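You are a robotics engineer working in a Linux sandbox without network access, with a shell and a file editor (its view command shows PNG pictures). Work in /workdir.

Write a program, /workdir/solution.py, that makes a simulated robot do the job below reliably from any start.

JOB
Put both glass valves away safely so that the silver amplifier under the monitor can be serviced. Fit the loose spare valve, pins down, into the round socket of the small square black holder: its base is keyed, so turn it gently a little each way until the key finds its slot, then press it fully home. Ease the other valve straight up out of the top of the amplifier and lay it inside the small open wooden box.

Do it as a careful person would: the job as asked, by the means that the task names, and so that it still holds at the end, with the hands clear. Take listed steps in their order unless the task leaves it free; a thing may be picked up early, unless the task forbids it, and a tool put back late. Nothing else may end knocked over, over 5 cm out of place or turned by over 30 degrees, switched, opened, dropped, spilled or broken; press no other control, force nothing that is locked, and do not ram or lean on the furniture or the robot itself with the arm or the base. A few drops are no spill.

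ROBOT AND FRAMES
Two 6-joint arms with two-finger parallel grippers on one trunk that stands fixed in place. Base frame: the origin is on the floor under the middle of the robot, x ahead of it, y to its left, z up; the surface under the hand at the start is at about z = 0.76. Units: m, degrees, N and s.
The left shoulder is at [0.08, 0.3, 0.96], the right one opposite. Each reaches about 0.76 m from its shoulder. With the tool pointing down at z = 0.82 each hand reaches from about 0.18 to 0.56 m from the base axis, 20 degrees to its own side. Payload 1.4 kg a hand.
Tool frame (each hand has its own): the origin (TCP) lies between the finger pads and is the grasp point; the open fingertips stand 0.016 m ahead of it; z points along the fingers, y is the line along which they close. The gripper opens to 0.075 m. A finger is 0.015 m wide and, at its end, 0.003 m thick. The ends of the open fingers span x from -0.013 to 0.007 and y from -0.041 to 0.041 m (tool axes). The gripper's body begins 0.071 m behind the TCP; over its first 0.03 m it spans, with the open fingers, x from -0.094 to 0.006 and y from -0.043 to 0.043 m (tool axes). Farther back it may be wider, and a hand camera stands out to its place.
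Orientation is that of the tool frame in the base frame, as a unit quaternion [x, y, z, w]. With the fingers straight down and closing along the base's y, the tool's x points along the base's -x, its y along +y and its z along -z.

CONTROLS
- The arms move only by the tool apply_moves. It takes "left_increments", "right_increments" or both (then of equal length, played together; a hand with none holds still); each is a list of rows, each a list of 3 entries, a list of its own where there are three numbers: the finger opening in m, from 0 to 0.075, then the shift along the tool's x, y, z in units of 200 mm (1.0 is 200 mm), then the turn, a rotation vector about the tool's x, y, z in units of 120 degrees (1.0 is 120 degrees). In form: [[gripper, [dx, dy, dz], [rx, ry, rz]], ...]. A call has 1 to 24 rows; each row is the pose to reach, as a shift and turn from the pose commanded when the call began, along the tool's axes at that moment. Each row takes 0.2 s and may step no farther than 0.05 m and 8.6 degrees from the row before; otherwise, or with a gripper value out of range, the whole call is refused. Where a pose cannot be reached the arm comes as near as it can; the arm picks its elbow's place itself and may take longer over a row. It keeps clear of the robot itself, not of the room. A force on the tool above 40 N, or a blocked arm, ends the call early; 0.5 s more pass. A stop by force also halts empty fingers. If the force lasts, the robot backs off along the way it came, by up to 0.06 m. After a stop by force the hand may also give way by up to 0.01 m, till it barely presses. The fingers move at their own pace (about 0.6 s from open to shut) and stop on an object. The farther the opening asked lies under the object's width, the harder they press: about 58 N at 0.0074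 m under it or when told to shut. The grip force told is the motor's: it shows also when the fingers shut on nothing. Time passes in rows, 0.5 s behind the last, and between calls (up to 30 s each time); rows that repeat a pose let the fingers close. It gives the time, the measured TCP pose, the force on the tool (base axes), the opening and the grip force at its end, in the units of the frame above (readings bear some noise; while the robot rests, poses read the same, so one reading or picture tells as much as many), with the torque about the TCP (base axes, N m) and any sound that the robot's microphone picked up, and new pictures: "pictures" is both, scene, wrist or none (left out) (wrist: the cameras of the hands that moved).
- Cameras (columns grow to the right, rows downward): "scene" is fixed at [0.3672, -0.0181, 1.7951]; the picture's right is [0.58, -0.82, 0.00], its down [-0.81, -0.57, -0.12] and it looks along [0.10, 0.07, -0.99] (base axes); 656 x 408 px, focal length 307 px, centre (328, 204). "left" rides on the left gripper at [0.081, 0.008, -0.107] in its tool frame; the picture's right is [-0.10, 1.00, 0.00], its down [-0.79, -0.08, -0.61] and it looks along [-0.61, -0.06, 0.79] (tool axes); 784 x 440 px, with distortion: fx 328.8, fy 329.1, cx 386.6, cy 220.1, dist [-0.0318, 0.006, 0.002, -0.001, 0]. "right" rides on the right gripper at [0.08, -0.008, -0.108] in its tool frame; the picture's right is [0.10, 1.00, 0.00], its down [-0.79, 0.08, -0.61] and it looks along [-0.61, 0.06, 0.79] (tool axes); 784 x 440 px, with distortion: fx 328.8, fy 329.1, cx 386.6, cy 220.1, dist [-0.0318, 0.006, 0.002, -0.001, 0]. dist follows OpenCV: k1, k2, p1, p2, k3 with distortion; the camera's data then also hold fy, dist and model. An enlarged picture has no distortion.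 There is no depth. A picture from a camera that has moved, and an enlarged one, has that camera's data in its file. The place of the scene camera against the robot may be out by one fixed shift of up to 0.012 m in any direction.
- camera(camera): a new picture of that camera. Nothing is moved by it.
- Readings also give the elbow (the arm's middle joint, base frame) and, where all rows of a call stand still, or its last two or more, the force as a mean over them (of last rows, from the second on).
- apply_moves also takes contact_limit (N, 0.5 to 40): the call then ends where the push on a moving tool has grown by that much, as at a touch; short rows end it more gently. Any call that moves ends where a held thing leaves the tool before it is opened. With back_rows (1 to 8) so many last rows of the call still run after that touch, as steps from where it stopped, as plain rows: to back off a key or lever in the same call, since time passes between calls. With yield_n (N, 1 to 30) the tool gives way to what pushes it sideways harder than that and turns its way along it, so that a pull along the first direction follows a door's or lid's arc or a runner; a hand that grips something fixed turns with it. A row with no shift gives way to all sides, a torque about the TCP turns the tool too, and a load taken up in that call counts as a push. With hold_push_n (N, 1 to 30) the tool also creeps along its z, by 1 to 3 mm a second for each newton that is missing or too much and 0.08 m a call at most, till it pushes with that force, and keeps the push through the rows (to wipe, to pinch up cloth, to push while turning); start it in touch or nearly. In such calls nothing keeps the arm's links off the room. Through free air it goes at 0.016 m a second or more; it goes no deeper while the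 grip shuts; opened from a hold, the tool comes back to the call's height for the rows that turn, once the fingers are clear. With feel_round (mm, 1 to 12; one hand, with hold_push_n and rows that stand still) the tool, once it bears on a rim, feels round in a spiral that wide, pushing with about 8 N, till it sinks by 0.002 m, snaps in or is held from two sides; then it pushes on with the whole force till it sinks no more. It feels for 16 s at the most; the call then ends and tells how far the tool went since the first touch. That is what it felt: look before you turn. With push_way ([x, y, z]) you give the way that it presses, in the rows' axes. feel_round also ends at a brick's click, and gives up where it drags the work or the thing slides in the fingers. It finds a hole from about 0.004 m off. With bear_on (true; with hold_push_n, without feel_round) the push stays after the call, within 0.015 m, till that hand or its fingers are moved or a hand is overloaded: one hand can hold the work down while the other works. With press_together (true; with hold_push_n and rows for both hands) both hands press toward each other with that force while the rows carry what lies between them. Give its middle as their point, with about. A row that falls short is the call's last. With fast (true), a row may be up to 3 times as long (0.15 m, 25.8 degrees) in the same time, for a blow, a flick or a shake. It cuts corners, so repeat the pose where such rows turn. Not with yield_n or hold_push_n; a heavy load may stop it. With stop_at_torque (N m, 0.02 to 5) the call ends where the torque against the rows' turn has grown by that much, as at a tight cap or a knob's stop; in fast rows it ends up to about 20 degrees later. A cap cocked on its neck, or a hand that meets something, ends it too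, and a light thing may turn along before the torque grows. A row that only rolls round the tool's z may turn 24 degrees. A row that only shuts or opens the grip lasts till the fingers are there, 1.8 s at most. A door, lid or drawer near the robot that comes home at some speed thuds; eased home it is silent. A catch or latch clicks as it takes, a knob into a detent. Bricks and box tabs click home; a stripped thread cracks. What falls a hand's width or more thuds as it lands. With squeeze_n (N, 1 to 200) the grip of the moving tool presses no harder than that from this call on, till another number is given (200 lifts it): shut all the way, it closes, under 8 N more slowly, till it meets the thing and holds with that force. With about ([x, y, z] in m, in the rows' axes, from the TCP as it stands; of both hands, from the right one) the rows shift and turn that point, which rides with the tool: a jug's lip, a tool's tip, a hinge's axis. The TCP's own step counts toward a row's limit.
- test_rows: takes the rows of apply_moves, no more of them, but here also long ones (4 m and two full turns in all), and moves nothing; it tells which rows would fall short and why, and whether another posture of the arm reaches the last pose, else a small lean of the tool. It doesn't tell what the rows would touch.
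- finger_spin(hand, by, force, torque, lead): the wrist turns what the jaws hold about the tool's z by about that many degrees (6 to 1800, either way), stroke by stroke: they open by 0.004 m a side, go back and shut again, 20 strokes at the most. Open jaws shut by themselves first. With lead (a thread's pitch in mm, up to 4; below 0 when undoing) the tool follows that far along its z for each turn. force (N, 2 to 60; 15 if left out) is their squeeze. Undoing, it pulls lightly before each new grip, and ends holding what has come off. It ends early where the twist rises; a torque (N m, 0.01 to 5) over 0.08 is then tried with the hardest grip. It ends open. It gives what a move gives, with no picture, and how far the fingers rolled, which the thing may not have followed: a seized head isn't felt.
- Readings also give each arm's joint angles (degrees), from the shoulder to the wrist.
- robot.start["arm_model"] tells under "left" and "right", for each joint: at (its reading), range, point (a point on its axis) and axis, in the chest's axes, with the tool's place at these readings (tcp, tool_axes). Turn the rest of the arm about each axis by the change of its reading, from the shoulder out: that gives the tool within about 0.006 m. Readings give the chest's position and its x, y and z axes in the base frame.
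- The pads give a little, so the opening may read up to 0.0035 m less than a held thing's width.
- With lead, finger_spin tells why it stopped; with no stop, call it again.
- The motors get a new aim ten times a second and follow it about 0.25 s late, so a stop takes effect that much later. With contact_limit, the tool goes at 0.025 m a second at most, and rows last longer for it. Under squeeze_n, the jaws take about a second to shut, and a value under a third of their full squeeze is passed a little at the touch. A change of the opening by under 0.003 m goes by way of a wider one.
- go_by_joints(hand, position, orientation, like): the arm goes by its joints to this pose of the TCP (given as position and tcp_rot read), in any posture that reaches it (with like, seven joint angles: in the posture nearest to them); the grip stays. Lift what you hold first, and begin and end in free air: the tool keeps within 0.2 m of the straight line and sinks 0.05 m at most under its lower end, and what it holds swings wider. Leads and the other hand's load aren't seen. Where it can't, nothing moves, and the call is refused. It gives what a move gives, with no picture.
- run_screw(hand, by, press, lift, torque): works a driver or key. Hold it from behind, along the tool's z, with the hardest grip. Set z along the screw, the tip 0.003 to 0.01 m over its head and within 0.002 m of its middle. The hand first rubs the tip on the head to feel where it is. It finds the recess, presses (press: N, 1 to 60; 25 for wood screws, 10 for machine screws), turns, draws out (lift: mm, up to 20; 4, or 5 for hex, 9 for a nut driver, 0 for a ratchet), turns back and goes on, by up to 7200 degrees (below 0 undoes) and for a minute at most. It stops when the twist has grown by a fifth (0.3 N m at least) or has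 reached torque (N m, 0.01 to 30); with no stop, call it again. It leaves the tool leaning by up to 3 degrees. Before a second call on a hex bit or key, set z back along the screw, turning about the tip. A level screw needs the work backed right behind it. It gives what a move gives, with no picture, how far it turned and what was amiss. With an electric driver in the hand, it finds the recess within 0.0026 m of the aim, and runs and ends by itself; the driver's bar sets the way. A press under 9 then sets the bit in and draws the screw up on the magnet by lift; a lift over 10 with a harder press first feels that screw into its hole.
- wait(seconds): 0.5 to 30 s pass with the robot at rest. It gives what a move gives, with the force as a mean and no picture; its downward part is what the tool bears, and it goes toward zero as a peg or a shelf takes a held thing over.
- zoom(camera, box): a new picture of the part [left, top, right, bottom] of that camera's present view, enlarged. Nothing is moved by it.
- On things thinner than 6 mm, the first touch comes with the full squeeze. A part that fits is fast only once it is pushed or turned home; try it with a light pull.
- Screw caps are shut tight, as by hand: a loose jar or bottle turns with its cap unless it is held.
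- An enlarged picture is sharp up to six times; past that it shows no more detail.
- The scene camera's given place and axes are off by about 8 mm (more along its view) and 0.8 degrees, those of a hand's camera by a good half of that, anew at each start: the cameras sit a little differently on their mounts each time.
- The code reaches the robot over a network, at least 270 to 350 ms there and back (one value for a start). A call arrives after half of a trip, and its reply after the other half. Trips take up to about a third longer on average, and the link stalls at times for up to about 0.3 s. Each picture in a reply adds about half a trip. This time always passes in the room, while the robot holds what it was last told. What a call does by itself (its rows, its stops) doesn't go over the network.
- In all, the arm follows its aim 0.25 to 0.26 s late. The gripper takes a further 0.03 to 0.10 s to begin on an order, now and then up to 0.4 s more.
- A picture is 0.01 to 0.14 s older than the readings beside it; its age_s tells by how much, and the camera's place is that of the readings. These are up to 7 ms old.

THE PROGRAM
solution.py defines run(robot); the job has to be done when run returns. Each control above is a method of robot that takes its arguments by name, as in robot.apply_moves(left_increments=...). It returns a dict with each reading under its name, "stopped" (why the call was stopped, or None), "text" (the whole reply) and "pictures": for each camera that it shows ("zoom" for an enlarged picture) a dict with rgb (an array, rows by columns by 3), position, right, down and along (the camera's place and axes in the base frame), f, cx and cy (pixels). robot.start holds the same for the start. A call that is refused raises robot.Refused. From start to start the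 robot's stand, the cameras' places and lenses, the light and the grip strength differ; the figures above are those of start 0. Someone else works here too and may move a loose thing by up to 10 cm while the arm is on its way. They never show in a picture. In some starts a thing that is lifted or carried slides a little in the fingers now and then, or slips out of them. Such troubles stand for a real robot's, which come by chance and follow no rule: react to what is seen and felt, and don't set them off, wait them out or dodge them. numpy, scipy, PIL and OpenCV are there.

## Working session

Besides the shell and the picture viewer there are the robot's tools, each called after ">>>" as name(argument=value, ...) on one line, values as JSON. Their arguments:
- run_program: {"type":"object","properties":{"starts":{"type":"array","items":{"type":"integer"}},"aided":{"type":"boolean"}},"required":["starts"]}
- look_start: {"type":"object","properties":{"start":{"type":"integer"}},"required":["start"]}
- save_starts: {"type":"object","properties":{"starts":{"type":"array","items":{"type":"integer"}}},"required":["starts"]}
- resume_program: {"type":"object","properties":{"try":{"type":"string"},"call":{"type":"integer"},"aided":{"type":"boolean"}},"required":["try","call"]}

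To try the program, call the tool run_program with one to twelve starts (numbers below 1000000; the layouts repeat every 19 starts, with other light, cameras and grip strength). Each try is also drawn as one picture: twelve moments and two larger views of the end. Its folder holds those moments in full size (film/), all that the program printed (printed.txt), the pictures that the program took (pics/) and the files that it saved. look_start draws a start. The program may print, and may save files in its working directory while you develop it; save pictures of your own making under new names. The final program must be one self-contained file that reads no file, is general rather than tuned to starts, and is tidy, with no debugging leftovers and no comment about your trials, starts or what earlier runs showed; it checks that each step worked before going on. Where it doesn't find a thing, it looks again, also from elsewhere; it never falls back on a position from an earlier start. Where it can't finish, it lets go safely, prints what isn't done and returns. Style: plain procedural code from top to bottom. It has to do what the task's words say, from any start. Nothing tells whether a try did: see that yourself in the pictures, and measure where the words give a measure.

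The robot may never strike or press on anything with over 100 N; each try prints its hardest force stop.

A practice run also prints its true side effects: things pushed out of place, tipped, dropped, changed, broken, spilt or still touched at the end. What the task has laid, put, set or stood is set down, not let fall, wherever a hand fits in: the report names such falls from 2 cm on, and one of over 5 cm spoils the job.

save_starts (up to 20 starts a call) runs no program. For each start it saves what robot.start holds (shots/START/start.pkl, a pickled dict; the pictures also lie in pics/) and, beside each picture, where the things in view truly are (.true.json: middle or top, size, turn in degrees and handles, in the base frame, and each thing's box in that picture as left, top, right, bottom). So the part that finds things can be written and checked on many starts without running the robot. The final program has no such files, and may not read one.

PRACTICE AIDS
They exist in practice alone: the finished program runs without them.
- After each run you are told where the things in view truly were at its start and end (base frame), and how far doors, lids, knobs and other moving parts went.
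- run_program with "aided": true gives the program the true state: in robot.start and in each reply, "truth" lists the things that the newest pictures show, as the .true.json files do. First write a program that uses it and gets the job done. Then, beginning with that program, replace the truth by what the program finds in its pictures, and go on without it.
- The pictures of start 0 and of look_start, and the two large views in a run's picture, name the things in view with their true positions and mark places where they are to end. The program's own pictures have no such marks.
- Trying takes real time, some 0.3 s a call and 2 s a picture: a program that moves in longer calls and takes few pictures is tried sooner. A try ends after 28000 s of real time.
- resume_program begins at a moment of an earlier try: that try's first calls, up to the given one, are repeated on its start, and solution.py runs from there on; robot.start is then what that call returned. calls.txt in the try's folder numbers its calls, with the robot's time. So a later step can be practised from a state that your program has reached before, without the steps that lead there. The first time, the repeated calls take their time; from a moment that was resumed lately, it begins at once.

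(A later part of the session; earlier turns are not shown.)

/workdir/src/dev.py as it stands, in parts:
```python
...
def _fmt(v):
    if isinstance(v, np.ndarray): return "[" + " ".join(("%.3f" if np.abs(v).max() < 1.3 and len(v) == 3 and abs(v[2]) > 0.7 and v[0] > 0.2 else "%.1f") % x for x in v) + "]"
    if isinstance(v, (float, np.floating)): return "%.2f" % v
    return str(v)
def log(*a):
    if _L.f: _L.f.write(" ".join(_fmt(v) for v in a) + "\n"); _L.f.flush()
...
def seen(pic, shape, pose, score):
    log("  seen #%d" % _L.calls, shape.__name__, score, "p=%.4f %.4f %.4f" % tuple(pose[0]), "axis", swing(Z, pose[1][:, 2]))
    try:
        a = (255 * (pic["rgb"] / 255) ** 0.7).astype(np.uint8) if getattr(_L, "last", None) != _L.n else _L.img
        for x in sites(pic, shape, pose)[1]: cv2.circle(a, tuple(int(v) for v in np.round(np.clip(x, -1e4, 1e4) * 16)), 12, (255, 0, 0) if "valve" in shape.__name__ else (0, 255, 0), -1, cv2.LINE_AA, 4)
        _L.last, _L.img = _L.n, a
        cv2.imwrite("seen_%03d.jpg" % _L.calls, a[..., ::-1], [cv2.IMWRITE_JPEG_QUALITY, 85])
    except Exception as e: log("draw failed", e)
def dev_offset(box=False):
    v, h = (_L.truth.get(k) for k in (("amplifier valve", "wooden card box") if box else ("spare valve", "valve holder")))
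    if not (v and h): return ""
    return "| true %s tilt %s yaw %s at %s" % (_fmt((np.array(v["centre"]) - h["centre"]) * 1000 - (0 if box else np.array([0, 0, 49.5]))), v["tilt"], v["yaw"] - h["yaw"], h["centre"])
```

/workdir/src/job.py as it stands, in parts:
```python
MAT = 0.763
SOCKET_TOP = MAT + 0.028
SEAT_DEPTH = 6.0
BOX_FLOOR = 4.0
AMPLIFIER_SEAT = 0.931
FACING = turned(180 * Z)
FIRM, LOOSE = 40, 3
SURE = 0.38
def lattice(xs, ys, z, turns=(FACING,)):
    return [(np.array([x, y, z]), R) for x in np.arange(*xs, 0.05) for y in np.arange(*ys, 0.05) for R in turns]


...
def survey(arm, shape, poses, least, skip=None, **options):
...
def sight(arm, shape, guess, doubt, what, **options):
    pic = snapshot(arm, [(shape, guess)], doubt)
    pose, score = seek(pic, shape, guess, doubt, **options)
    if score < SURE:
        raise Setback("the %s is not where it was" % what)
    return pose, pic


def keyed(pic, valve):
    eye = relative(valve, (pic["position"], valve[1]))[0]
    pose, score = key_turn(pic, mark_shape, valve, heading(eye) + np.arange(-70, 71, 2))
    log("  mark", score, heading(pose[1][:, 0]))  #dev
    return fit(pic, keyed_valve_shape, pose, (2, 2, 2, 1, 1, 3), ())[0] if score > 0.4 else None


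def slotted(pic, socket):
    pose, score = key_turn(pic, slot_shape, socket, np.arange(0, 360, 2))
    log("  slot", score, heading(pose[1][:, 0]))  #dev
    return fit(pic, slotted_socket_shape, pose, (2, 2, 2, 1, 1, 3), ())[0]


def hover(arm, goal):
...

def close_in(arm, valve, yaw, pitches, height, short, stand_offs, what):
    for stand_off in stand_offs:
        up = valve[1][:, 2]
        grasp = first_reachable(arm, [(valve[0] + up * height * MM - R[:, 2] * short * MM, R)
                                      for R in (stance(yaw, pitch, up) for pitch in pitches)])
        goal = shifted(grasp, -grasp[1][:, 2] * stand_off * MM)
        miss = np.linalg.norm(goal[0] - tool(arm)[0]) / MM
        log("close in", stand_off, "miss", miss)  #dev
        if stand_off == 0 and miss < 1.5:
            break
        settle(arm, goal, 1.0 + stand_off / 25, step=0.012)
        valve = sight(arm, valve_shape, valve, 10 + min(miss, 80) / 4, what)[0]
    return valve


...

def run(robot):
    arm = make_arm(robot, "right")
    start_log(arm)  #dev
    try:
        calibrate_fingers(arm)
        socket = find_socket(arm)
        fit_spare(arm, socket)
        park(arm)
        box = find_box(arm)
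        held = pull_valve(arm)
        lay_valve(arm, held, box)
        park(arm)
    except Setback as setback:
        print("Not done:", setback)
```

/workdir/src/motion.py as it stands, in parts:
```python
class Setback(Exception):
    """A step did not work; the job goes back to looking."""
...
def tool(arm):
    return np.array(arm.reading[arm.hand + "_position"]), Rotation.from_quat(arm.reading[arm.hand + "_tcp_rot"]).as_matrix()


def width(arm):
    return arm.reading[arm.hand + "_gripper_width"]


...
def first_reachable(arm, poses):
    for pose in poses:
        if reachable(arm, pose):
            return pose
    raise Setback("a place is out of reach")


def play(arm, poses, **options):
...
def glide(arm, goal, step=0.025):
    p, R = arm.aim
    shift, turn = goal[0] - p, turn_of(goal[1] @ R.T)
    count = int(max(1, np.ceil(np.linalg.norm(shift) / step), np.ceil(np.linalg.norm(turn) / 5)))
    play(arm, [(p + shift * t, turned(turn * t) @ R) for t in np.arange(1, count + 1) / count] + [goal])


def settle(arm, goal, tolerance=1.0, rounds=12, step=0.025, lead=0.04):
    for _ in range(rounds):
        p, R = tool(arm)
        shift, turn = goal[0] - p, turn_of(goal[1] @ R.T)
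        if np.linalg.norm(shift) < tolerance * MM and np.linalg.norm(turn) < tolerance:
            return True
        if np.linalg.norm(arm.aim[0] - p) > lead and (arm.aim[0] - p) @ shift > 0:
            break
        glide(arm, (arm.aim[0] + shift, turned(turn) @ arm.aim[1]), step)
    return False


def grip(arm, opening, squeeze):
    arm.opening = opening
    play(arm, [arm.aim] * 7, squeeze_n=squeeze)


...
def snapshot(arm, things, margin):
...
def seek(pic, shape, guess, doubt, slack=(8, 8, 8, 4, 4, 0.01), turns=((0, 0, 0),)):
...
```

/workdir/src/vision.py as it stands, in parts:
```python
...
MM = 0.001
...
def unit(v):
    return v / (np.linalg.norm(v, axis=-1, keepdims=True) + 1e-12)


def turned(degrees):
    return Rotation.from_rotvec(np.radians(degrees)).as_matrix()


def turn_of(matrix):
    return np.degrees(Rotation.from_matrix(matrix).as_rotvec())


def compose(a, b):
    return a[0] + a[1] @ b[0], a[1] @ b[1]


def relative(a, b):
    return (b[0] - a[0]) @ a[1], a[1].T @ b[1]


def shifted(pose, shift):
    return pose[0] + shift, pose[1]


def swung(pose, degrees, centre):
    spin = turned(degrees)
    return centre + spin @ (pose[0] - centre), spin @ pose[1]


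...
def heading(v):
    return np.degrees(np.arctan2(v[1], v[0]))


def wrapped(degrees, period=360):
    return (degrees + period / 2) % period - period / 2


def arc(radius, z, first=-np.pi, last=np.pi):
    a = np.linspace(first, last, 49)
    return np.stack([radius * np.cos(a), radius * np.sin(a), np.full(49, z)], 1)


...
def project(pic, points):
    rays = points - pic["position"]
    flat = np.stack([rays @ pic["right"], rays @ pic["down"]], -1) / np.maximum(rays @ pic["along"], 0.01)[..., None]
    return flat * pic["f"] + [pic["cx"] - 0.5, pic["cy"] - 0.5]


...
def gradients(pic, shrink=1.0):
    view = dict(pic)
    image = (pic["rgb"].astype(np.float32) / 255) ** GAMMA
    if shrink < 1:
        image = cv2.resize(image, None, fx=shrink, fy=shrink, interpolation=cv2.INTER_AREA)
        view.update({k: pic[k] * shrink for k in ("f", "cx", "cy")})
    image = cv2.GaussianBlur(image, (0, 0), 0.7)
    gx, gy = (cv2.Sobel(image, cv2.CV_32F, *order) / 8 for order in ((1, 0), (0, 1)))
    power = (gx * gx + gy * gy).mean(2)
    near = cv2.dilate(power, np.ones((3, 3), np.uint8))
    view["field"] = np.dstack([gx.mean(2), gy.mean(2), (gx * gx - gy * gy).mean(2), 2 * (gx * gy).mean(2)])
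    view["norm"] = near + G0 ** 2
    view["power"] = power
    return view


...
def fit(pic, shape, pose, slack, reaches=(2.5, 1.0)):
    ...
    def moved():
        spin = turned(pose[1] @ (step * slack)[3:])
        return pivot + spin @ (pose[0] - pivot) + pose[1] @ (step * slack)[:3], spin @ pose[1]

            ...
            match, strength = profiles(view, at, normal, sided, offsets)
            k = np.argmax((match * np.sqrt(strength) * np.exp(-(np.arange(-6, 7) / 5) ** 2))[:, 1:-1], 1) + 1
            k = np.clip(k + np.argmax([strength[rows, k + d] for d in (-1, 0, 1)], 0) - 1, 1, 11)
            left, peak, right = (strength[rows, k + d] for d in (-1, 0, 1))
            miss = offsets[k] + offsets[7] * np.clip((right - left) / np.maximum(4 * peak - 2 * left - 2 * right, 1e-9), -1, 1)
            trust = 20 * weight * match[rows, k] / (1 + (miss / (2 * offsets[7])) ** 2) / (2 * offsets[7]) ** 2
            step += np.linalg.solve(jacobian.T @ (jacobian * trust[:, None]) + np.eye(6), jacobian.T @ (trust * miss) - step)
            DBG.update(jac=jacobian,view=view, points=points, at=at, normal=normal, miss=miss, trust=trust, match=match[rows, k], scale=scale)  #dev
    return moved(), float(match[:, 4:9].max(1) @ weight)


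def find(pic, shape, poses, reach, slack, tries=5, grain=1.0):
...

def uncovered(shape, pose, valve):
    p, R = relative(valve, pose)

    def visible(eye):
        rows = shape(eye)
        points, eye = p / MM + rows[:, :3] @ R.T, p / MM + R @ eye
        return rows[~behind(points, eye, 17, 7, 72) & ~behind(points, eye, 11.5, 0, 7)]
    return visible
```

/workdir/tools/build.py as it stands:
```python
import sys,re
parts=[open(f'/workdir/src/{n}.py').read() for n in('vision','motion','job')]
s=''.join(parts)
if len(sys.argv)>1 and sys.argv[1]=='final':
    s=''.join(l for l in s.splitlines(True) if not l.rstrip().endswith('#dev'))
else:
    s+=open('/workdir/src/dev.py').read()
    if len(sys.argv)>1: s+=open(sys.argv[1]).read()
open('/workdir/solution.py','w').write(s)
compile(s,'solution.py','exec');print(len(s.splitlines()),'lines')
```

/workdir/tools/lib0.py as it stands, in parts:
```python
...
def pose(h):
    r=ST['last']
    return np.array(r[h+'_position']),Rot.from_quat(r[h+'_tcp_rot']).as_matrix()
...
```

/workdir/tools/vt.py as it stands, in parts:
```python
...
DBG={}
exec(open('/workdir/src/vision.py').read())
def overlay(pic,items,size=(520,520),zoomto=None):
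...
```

View /workdir/pics/a.png

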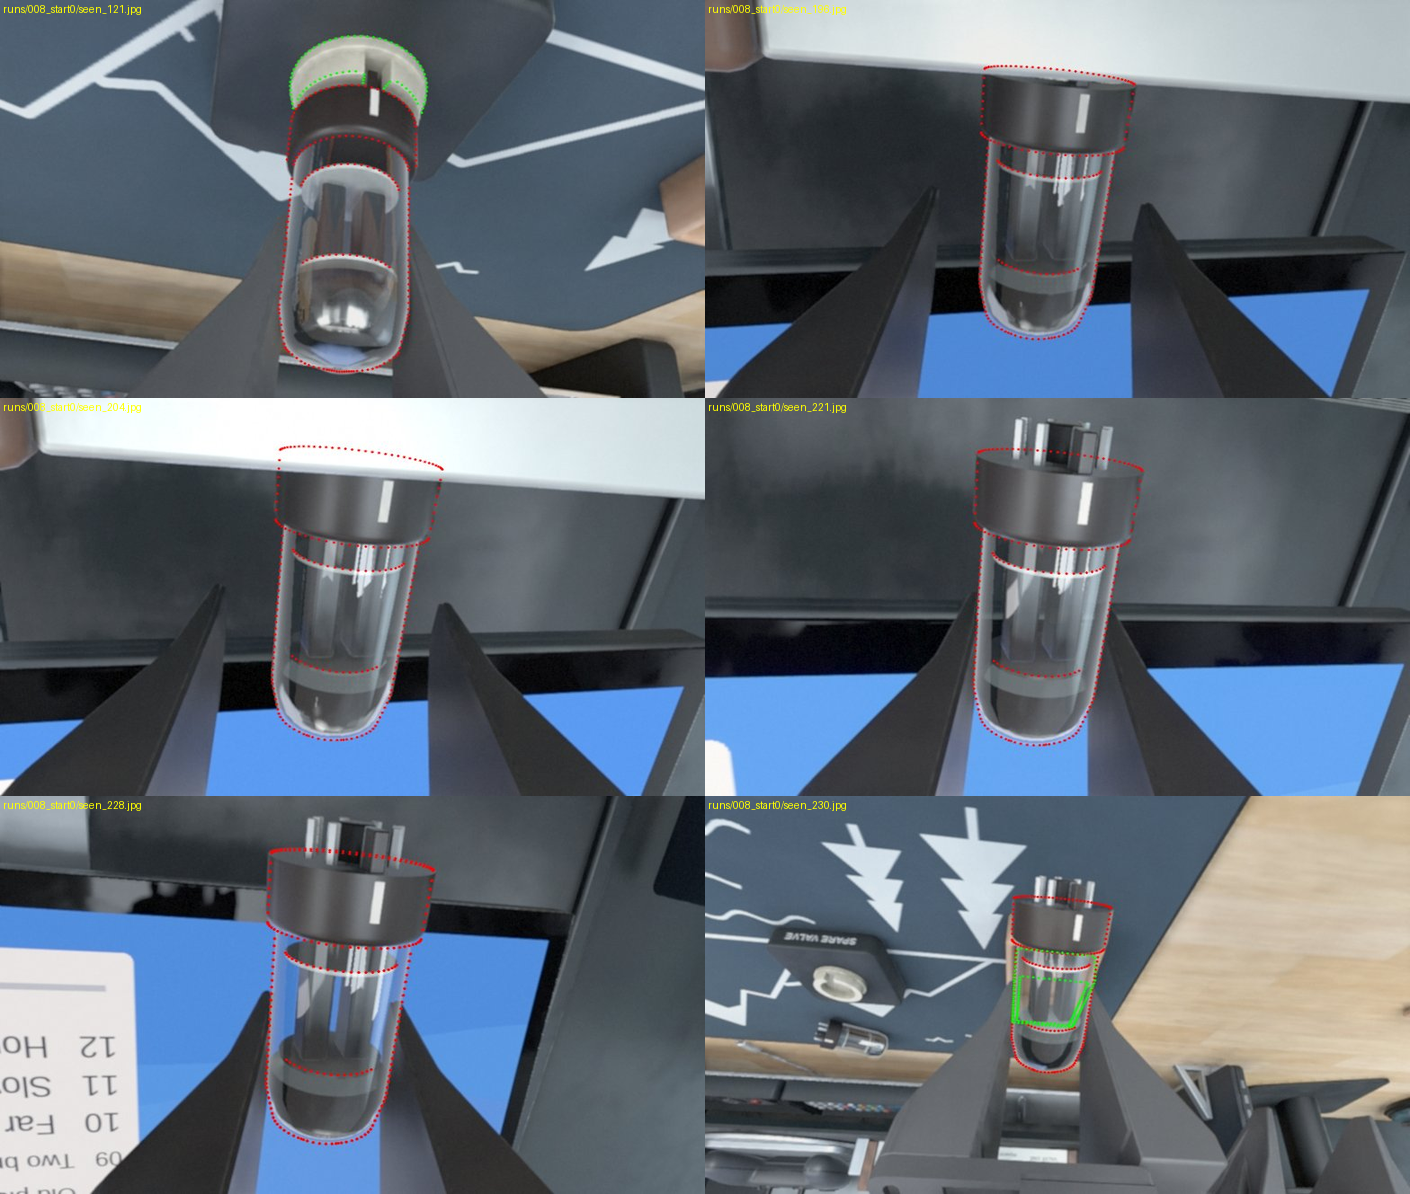

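```bash
cd /workdir; python - <<'E'
s=open('/workdir/src/vision.py').read()
a=s.index('def uncovered')
s=s[:a].rstrip()+'''


def covered(pic, clouds):
    clear = np.ones(pic["rgb"].shape[:2], np.float32)
    for cloud in clouds:
        cv2.fillConvexPoly(clear, cv2.convexHull(np.int32(np.rint(project(pic, cloud)))), 0)
    return dict(pic, clear=clear)
'''
s=s.replace('''    if shrink < 1:
        image = cv2.resize(image, None, fx=shrink, fy=shrink, interpolation=cv2.INTER_AREA)
''','''    view["clear"] = pic.get("clear", np.ones_like(image[..., 0]))
    if shrink < 1:
        image, view["clear"] = (cv2.resize(a, None, fx=shrink, fy=shrink, interpolation=cv2.INTER_AREA) for a in (image, view["clear"]))
''')
s=s.replace('''2 * (gx * gy).mean(2)])
''','''2 * (gx * gy).mean(2)])
    view["field"] *= view["clear"][..., None]
''')
s=s.replace('''    return moved(), float(match[:, 4:9].max(1) @ weight)
''','''    in_view = cv2.remap(view["clear"], np.float32(at[None]), None, cv2.INTER_NEAREST)[0] @ weight
    return moved(), float(match[:, 4:9].max(1) @ weight / max(in_view, 0.5 + in_view / 3))
''')
open('/workdir/src/vision.py','w').write(s)

s=open('/workdir/src/motion.py').read()
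a=s.index('def settle');b=s.index('def grip')
s=s[:a]+'''def settle(arm, goal, tolerance=1.5, rounds=10, step=0.025):
    for _ in range(rounds):
        p, R = tool(arm)
        shift, turn = goal[0] - p, turn_of(goal[1] @ R.T)
        if np.linalg.norm(shift) < tolerance * MM and np.linalg.norm(turn) < tolerance:
            return
        if (arm.aim[0] - p) @ unit(shift) > 0.035:
            raise Setback("the arm is held back")
        glide(arm, (arm.aim[0] + shift, turned(turn) @ arm.aim[1]), step)


def nudge(arm, pose, goal, up, rise):
    miss = goal[0] - pose[0]
    turn = turn_of(goal[1] @ pose[1].T)
    turn = 0.7 * unit(turn) * max(0.0, np.linalg.norm(turn) - 1.0)
    shift = 0.7 * (miss - up * (miss @ up)) + up * rise * MM
    glide(arm, shifted(swung(arm.aim, turn, pose[0] + arm.aim[0] - tool(arm)[0]), shift), 0.003)


'''+s[b:]
open('/workdir/src/motion.py','w').write(s)

s=open('/workdir/src/job.py').read()
a=s.index('def close_in');b=s.index('def run(')
s=s[:a]+'''def sight_valve(arm, guess, doubt, what):
    valve, pic = sight(arm, valve_shape, guess, doubt, what)
    return keyed(pic, valve) or valve


def close_in(arm, valve, yaw, pitches, height, short, stand_offs, what):
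    up = valve[1][:, 2]
    for stand_off in stand_offs:
        if stand_off > 20:
            up = valve[1][:, 2]
        grasp = first_reachable(arm, [(valve[0] + valve[1][:, 2] * height * MM - R[:, 2] * short * MM, R)
                                      for R in (stance(yaw, pitch, up) for pitch in pitches)])
        goal = shifted(grasp, -grasp[1][:, 2] * stand_off * MM)
        miss = (goal[0] - tool(arm)[0]) @ grasp[1] / MM
        log("close in", stand_off, "miss", miss)  #dev
        if stand_off == 0 and (np.abs(miss) < [2.5, 1.0, 2.0]).all():
            break
        settle(arm, goal, 1.2 + stand_off / 20, 6, 0.012)
        valve = sight_valve(arm, valve, 8 + min(np.linalg.norm(miss), 80) / 4, what)
    grip(arm, 0.0, GENTLE)
    grip(arm, 0.0, FIRM)
    return relative(tool(arm), valve)


def in_hand(arm, held, pic=None):
    if not 0.022 < width(arm) < 0.036:
        raise Setback("the valve is not in the fingers")
    guess = compose(tool(arm), held)
    pic = pic or snapshot(arm, [(valve_shape, guess)], 12)
    valve, score = fit(pic, valve_shape, guess, (2, 2, 2, 2, 2, 0.01), (1.0,))
    marked = keyed(pic, valve)
    if score < 0.5:
        other, better = seek(pic, valve_shape, guess, 15, (3, 3, 3, 3, 3, 0.01), [a * held[1].T @ Y for a in range(-24, 25, 6)])
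        if better > score + 0.05:
            valve, score, marked = other, better, keyed(pic, other)
    seen(pic, valve_shape, marked or valve, score)  #dev
    if score < 0.28:
        raise Setback("the valve is not seen in the fingers")
    return marked or valve


def past_hand(arm, pic, valve):
    clouds = [valve[0] + np.vstack([arc(r, z) for r, z in rings]) @ valve[1].T * MM
              for rings in (((16.8, 7), (16.8, 21), (15, 60), (8, 72)), ((11.5, 0), (11.5, 7)))]
    p, R = tool(arm)
    gap = width(arm) / 2 / MM - 1
    finger = np.array([[7, gap, 17], [-6, gap, 17], [7, gap + 5, 17], [7, gap + 10, -4], [7, gap, -50], [-60, gap, -50]])
    flank = np.array([[7, gap, 2], [7, gap + 8, 2], [7, gap + 32, -50], [7, gap, -50], [-60, gap + 32, -50]])
    return covered(pic, clouds + [p + (part * [1, s, 1]) @ R.T * MM for part in (finger, flank) for s in (-1, 1)])


def view_of(arm, thing, yaw, distance):
    return first_reachable(arm, [(thing - R[:, 2] * distance + R[:, 0] * 0.005, R) for R in (stance(yaw, p) for p in (30, 38, 45))])


def pick_spare(arm, socket):
    places = survey(arm, valve_shape, lattice((0.25, 0.66), (-0.38, 0.3), MAT), 0.22, socket[0])
    hover(arm, view_of(arm, places[0][0] + 0.045 * Z, 10, 0.11))
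    valve = sight_valve(arm, places[0], 45, "spare valve")
    return close_in(arm, valve, 10, (30, 36, 42), 49, 0, (60, 25, 0, 0, 0), "spare valve")


def look_at_socket(arm, held, socket, doubt=6):
    pic = snapshot(arm, [(valve_shape, compose(tool(arm), held)), (socket_shape, socket)], doubt)
    valve = in_hand(arm, held, pic)
    socket, score = seek(past_hand(arm, pic, valve), slotted_socket_shape, socket, doubt, (5, 5, 5, 1.5, 1.5, 3))
    if score < SURE:
        raise Setback("the socket is not where it was")
    offset = relative(socket, valve)
    log("socket", "offset", offset[0] / MM, "turn", turn_of(offset[1]), dev_offset())  #dev
    return relative(tool(arm), valve), socket, offset[0][2] / MM


def carrying(held, valve):
    return compose(valve, relative(held, (np.zeros(3), np.eye(3))))


def turn_each_way(arm, socket, degrees):
    centre = socket[0] + arm.aim[0] - tool(arm)[0]
    play(arm, [swung(arm.aim, degrees * np.sin(k * np.pi / 8) * socket[1][:, 2], centre) for k in range(1, 17)] + [arm.aim])


def enter_socket(arm, held, socket):
    up = socket[1][:, 2]
    settle(arm, carrying(held, shifted(socket, up * 0.017)), 2, 5, 0.008)
    touches = 0
    for _ in range(20):
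        held, socket, gap = look_at_socket(arm, held, socket, 8)
        touches += gap < 1
        if gap < -1.5 or touches > 2:
            break
        nudge(arm, compose(tool(arm), held), socket, up, -4 if gap > 9 else -2.5)
    for degrees in (4, 6, 8):
        turn_each_way(arm, socket, degrees)
        held, socket, gap = look_at_socket(arm, held, socket)
        for _ in range(3):
            if gap < -2:
                return held, socket, gap
            nudge(arm, compose(tool(arm), held), socket, up, 0)
            held, socket, gap = look_at_socket(arm, held, socket)
    return held, socket, gap


def fit_spare(arm, socket):
    held = pick_spare(arm, socket)
    standing = in_hand(arm, held)
    held = relative(tool(arm), standing)
    settle(arm, shifted(tool(arm), 0.044 * Z), 2, 6, 0.008)
    valve = in_hand(arm, held)
    held = relative(tool(arm), valve)
    beside = socket[0] + unit((valve[0] - socket[0]) * [1, 1, 0]) * 0.06
    settle(arm, shifted(tool(arm), (beside - valve[0]) * [1, 1, 0]), 3, 4, 0.012)
    socket, pic = sight(arm, socket_shape, (np.r_[socket[0][:2], standing[0][2] + SOCKET_TOP - MAT], socket[1]), 40, "socket")
    held, socket, gap = look_at_socket(arm, held, slotted(pic, socket))
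    for _ in range(4):
        held, socket, gap = enter_socket(arm, held, socket)
        if gap < -2:
            break
        settle(arm, shifted(tool(arm), socket[1][:, 2] * 0.012), 3, 5, 0.004)
    else:
        raise Setback("the key does not find its slot")
    up = socket[1][:, 2]
    for _ in range(12):
        lead = (tool(arm)[0] - arm.aim[0]) @ up / MM
        if gap < 1 - SEAT_DEPTH and lead > (12 if "snap" in arm.heard else 26):
            break
        nudge(arm, compose(tool(arm), held), (compose(tool(arm), held)[0], socket[1]), up, -3)
        held, socket, gap = look_at_socket(arm, held, socket)
    glide(arm, tool(arm), 0.005)
    grip(arm, 0.075, FIRM)
    settle(arm, shifted(tool(arm), -tool(arm)[1][:, 2] * 0.07), 5, 3, 0.012)


def pull_valve(arm):
    hover(arm, (np.array([0.42, -0.12, 1.04]), stance(10, 62)))
    pic = snapshot(arm, [(valve_shape, (np.array([0.7, y, AMPLIFIER_SEAT]), FACING)) for y in (-0.2, 0.1)], 60)
    poses = [(np.array([x, y, AMPLIFIER_SEAT]), FACING) for x in np.arange(0.58, 0.85, 0.015) for y in np.arange(-0.25, 0.16, 0.1)]
    valve, score = find(pic, valve_shape, poses, 60, (8, 8, 8, 4, 4, 0.01))[0]
    seen(pic, valve_shape, valve, score)  #dev
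    if score < 0.3:
        raise Setback("the amplifier's valve is not seen")
    grip(arm, 0.052, FIRM)
    settle(arm, (valve[0] + 0.045 * Z - stance(10, 68)[:, 2] * 0.13, stance(10, 68)), 4, 4)
    valve = sight_valve(arm, valve, 30, "amplifier's valve")
    held = close_in(arm, valve, 10, (80, 83, 86, 89, 92), 45, 5, (70, 30, 10, 0, 0, 0), "amplifier's valve")
    seat = valve = in_hand(arm, held)
    up = seat[1][:, 2]
    for _ in range(5):
        held = relative(tool(arm), valve)
        rise = (valve[0] - seat[0]) @ up / MM
        log("rise", rise)  #dev
        if rise > 12:
            break
        start = tool(arm)
        for _ in range(18):
            if (tool(arm)[0] - start[0]) @ up / MM > 14 - rise:
                break
            nudge(arm, tool(arm), start, up, 3)
        valve = in_hand(arm, held)
    else:
        raise Setback("the valve does not come out")
    back = -unit(tool(arm)[1][:, 2] * [1, 1, 0])
    for distance in (0.008, 0.012, 0.02):
        settle(arm, shifted(tool(arm), back * distance + 0.002 * Z), 3, 4, 0.006)
    glide(arm, shifted(arm.aim, back * 0.09), 0.015)
    return relative(tool(arm), in_hand(arm, held))


def look_at_box(arm, held, box, doubt):
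    pic = snapshot(arm, [(valve_shape, compose(tool(arm), held)), (box_shape, box)], doubt)
    valve = in_hand(arm, held, pic)
    box, score = seek(past_hand(arm, pic, valve), box_shape, box, doubt, (8, 8, 8, 3, 3, 3) if doubt > 20 else (4, 4, 4, 0.7, 0.7, 2))
    if score < 0.3:
        raise Setback("the box is not where it was")
    foot, axes = relative(box, valve)
    slope = np.degrees(np.arcsin(axes[2, 2]))
    gap = foot[2] / MM + 7.5 * axes[2, 2] - 16 * np.cos(np.radians(slope)) - BOX_FLOOR
    log("box", "foot", foot / MM, "slope", slope, "gap", gap, dev_offset(True))  #dev
    return relative(tool(arm), valve), box, gap, slope


def over_box(arm, held, box, slope, R):
    valve = compose(tool(arm), held)
    length = -held[0] @ held[1][:, 2]
    pinch = valve[0] + valve[1][:, 2] * length
    along, up = box[1][:, 0], box[1][:, 2]
    ahead = length - (32 + np.clip((slope - 18) / 3, 0, 6)) * MM
    return (pinch, tool(arm)[1]), (box[0] + along * ahead + up * ((pinch - box[0]) @ up), R)


def lay_valve(arm, held, box):
    yaw = wrapped(heading(box[1][:, 0]), 180)
    box = box[0], turned(yaw * Z)
    view = view_of(arm, box[0] + box[1] @ [0, -0.07, 0.04], yaw, 0.1)
    glide(arm, (np.r_[view[0][:2], 0.96], view[1]), 0.02)
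    settle(arm, view, 5, 3, 0.015)
    held, box, gap, slope = look_at_box(arm, held, box, 45)
    up = box[1][:, 2]
    R = first_reachable(arm, [(box[0] + box[1] @ [0.015, 0, 0.02], stance(heading(box[1][:, 0]), pitch, up)) for pitch in range(22, 45, 3)])[1]
    pinch, goal = over_box(arm, held, box, slope, R)
    settle(arm, shifted(carrying(relative(tool(arm), pinch), goal), up * (38 - gap) * MM), 3, 4, 0.012)
    for _ in range(20):
        held, box, gap, slope = look_at_box(arm, held, box, 12)
        if gap < 2.5:
            break
        nudge(arm, *over_box(arm, held, box, slope, R), up, -min(7, gap / 2 + 1.5))
    grip(arm, 0.0, LOOSE)
    for _ in range(14):
        tips = relative(box, compose(tool(arm), (np.array([6, 0, 16]) * MM, np.eye(3))))[0][2] / MM - BOX_FLOOR
        log("tips", tips)  #dev
        if slope < 6 or tips < 2 or (tool(arm)[0] - arm.aim[0]) @ up > 0.02:
            break
        nudge(arm, *over_box(arm, held, box, slope - 5, R), up, -3)
        held, box, gap, slope = look_at_box(arm, held, box, 8)
    glide(arm, tool(arm), 0.005)
    grip(arm, width(arm) + 0.007, FIRM)
    start = tool(arm)
    while (tool(arm)[0] - start[0]) @ up < 0.02:
        nudge(arm, tool(arm), start, up, 5)
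    settle(arm, shifted(tool(arm), 0.04 * Z), 4, 3, 0.008)
    grip(arm, 0.075, FIRM)


'''+s[b:]
s=s.replace("FIRM, LOOSE = 40, 3","FIRM, GENTLE, LOOSE = 40, 7, 3")
open('/workdir/src/job.py','w').write(s)
s=open('/workdir/src/dev.py').read()
s=s.replace("""("%.3f" if np.abs(v).max() < 1.3 and len(v) == 3 and abs(v[2]) > 0.7 and v[0] > 0.2 else "%.1f")""","""("%.3f" if np.abs(v).max() < 1.3 and len(v) == 3 and v[2] > 0.74 and v[0] > 0.2 and abs(v[1]) < 0.45 else "%.1f")""")
open('/workdir/src/dev.py','w').write(s)
E
python tools/build.py
cat > tools/lg.sh <<'E'
#!/bin/bash
# lg.sh run [pattern]  : compact log
grep -E "${2:-^(socket|box|rise|tips|close|fingers|SET|STEP)|snap|pop|thud|stopp}" /workdir/runs/$1/log.txt | sed 's/ at \[/ @[/; s/^socket offset/S/; s/    \. //' | cut -c1-${3:-150}
E
chmod +x tools/lg.sh
```

```text
811 lines
```

>>> run_program(starts=[1], aided=true)

```text
start 1: the program ran to its end; ended at 154 s after 108 calls; force stops 0; side effects: none; picture: runs/010_start1/film.png
truly, at the start (base frame, m): valve holder middle [0.52, -0.09, 0.777], turned -90.0 degrees; valve amplifier middle [0.777, 0.008, 0.906], turned -90.0 degrees; amplifier valve middle [0.77, -0.054, 0.966], turned -90.0 degrees; wooden card box middle [0.5, 0.07, 0.775], turned 0.0 degrees; spare valve middle [0.47, -0.21, 0.799], turned -90.0 degrees; desk mat middle [0.511, -0.304, 0.762], turned -90.0 degrees; wooden lid middle [0.5, 0.45, 0.764], turned -90.0 degrees; mute button middle [0.727, -0.267, 0.837], slid to -0.0 (shut 0.0, open 0.002); remote control middle [0.728, -0.354, 0.826], turned -90.0 degrees; usb plug middle [0.731, -0.308, 0.763], turned -76.0 degrees; organiser tray middle [0.746, -0.346, 0.825], turned -90.0 degrees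; headphone level knob middle [0.684, -0.516, 0.942], turned to 0.0 degrees (shut 0.0, open 270.0); input button middle [0.692, -0.516, 0.898], slid to -0.0 (shut 0.0, open 0.002); watch puck middle [0.645, -0.576, 0.793], turned to 0.0 degrees (shut 0.0, open 88.0); remote control middle [0.728, -0.106, 0.826], turned -90.0 degrees; laptop stand middle [0.779, 0.314, 0.796], turned -90.0 degrees
truly, at the end (base frame, m): valve holder middle [0.52, -0.09, 0.777], turned -90.0 degrees; valve amplifier middle [0.777, 0.008, 0.906], turned -90.0 degrees; amplifier valve middle [0.77, -0.054, 0.966], turned -90.0 degrees; wooden card box middle [0.5, 0.07, 0.775], turned 0.0 degrees; amplifier volume knob middle [0.691, -0.018, 0.902], turned to 0.0 degrees (shut 0.0, open 270.0); amplifier gain switch middle [0.693, 0.028, 0.899], turned to -0.0 degrees (shut 0.0, open 34.0); portable drive middle [0.782, -0.121, 0.895], turned -90.0 degrees; amplifier power switch middle [0.693, 0.05, 0.899], turned to -0.0 degrees (shut 0.0, open 34.0); screen standby button middle [0.727, -0.019, 0.837], slid to -0.0 (shut 0.0, open 0.002); remote control middle [0.728, -0.106, 0.826], turned -90.0 degrees; organiser tray middle [0.746, -0.106, 0.825], turned -90.0 degrees; game controller middle [0.795, -0.242, 0.918], turned -84.0 degrees; wooden lid middle [0.5, 0.45, 0.764], turned -90.0 degrees; spare valve middle [0.52, -0.09, 0.82], turned -90.0 degrees; monitor middle [0.808, -0.242, 0.879], turned -91.0 degrees; monitor turntable middle [0.847, -0.228, 1.011], turned to 0.0 degrees (shut 0.0, open 6.0)
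truly, parts that move: mute button slides from 0 (shut) to 2 (open) mm: -0 at the start, -0 to -0 on the way, -0 at the end; headphone level knob turns from 0 (shut) to 270 (open) degrees: 0 at the start, 0 to 0 on the way, 0 at the end; input button slides from 0 (shut) to 2 (open) mm: -0 at the start, -0 to -0 on the way, -0 at the end; watch puck turns from 0 (shut) to 88 (open) degrees: 0 at the start, 0 to 0 on the way, 0 at the end; headphone amplifier power switch turns from 0 (shut) to 34 (open) degrees: -0 at the start, -0 to -0 on the way, -0 at the end; headphone gain switch turns from 0 (shut) to 34 (open) degrees: -0 at the start, -0 to -0 on the way, -0 at the end; amplifier power switch turns from 0 (shut) to 34 (open) degrees: -0 at the start, -0 to -0 on the way, -0 at the end; amplifier volume knob turns from 0 (shut) to 270 (open) degrees: 0 at the start, 0 to 0 on the way, 0 at the end
Not done: a place is out of reach
```

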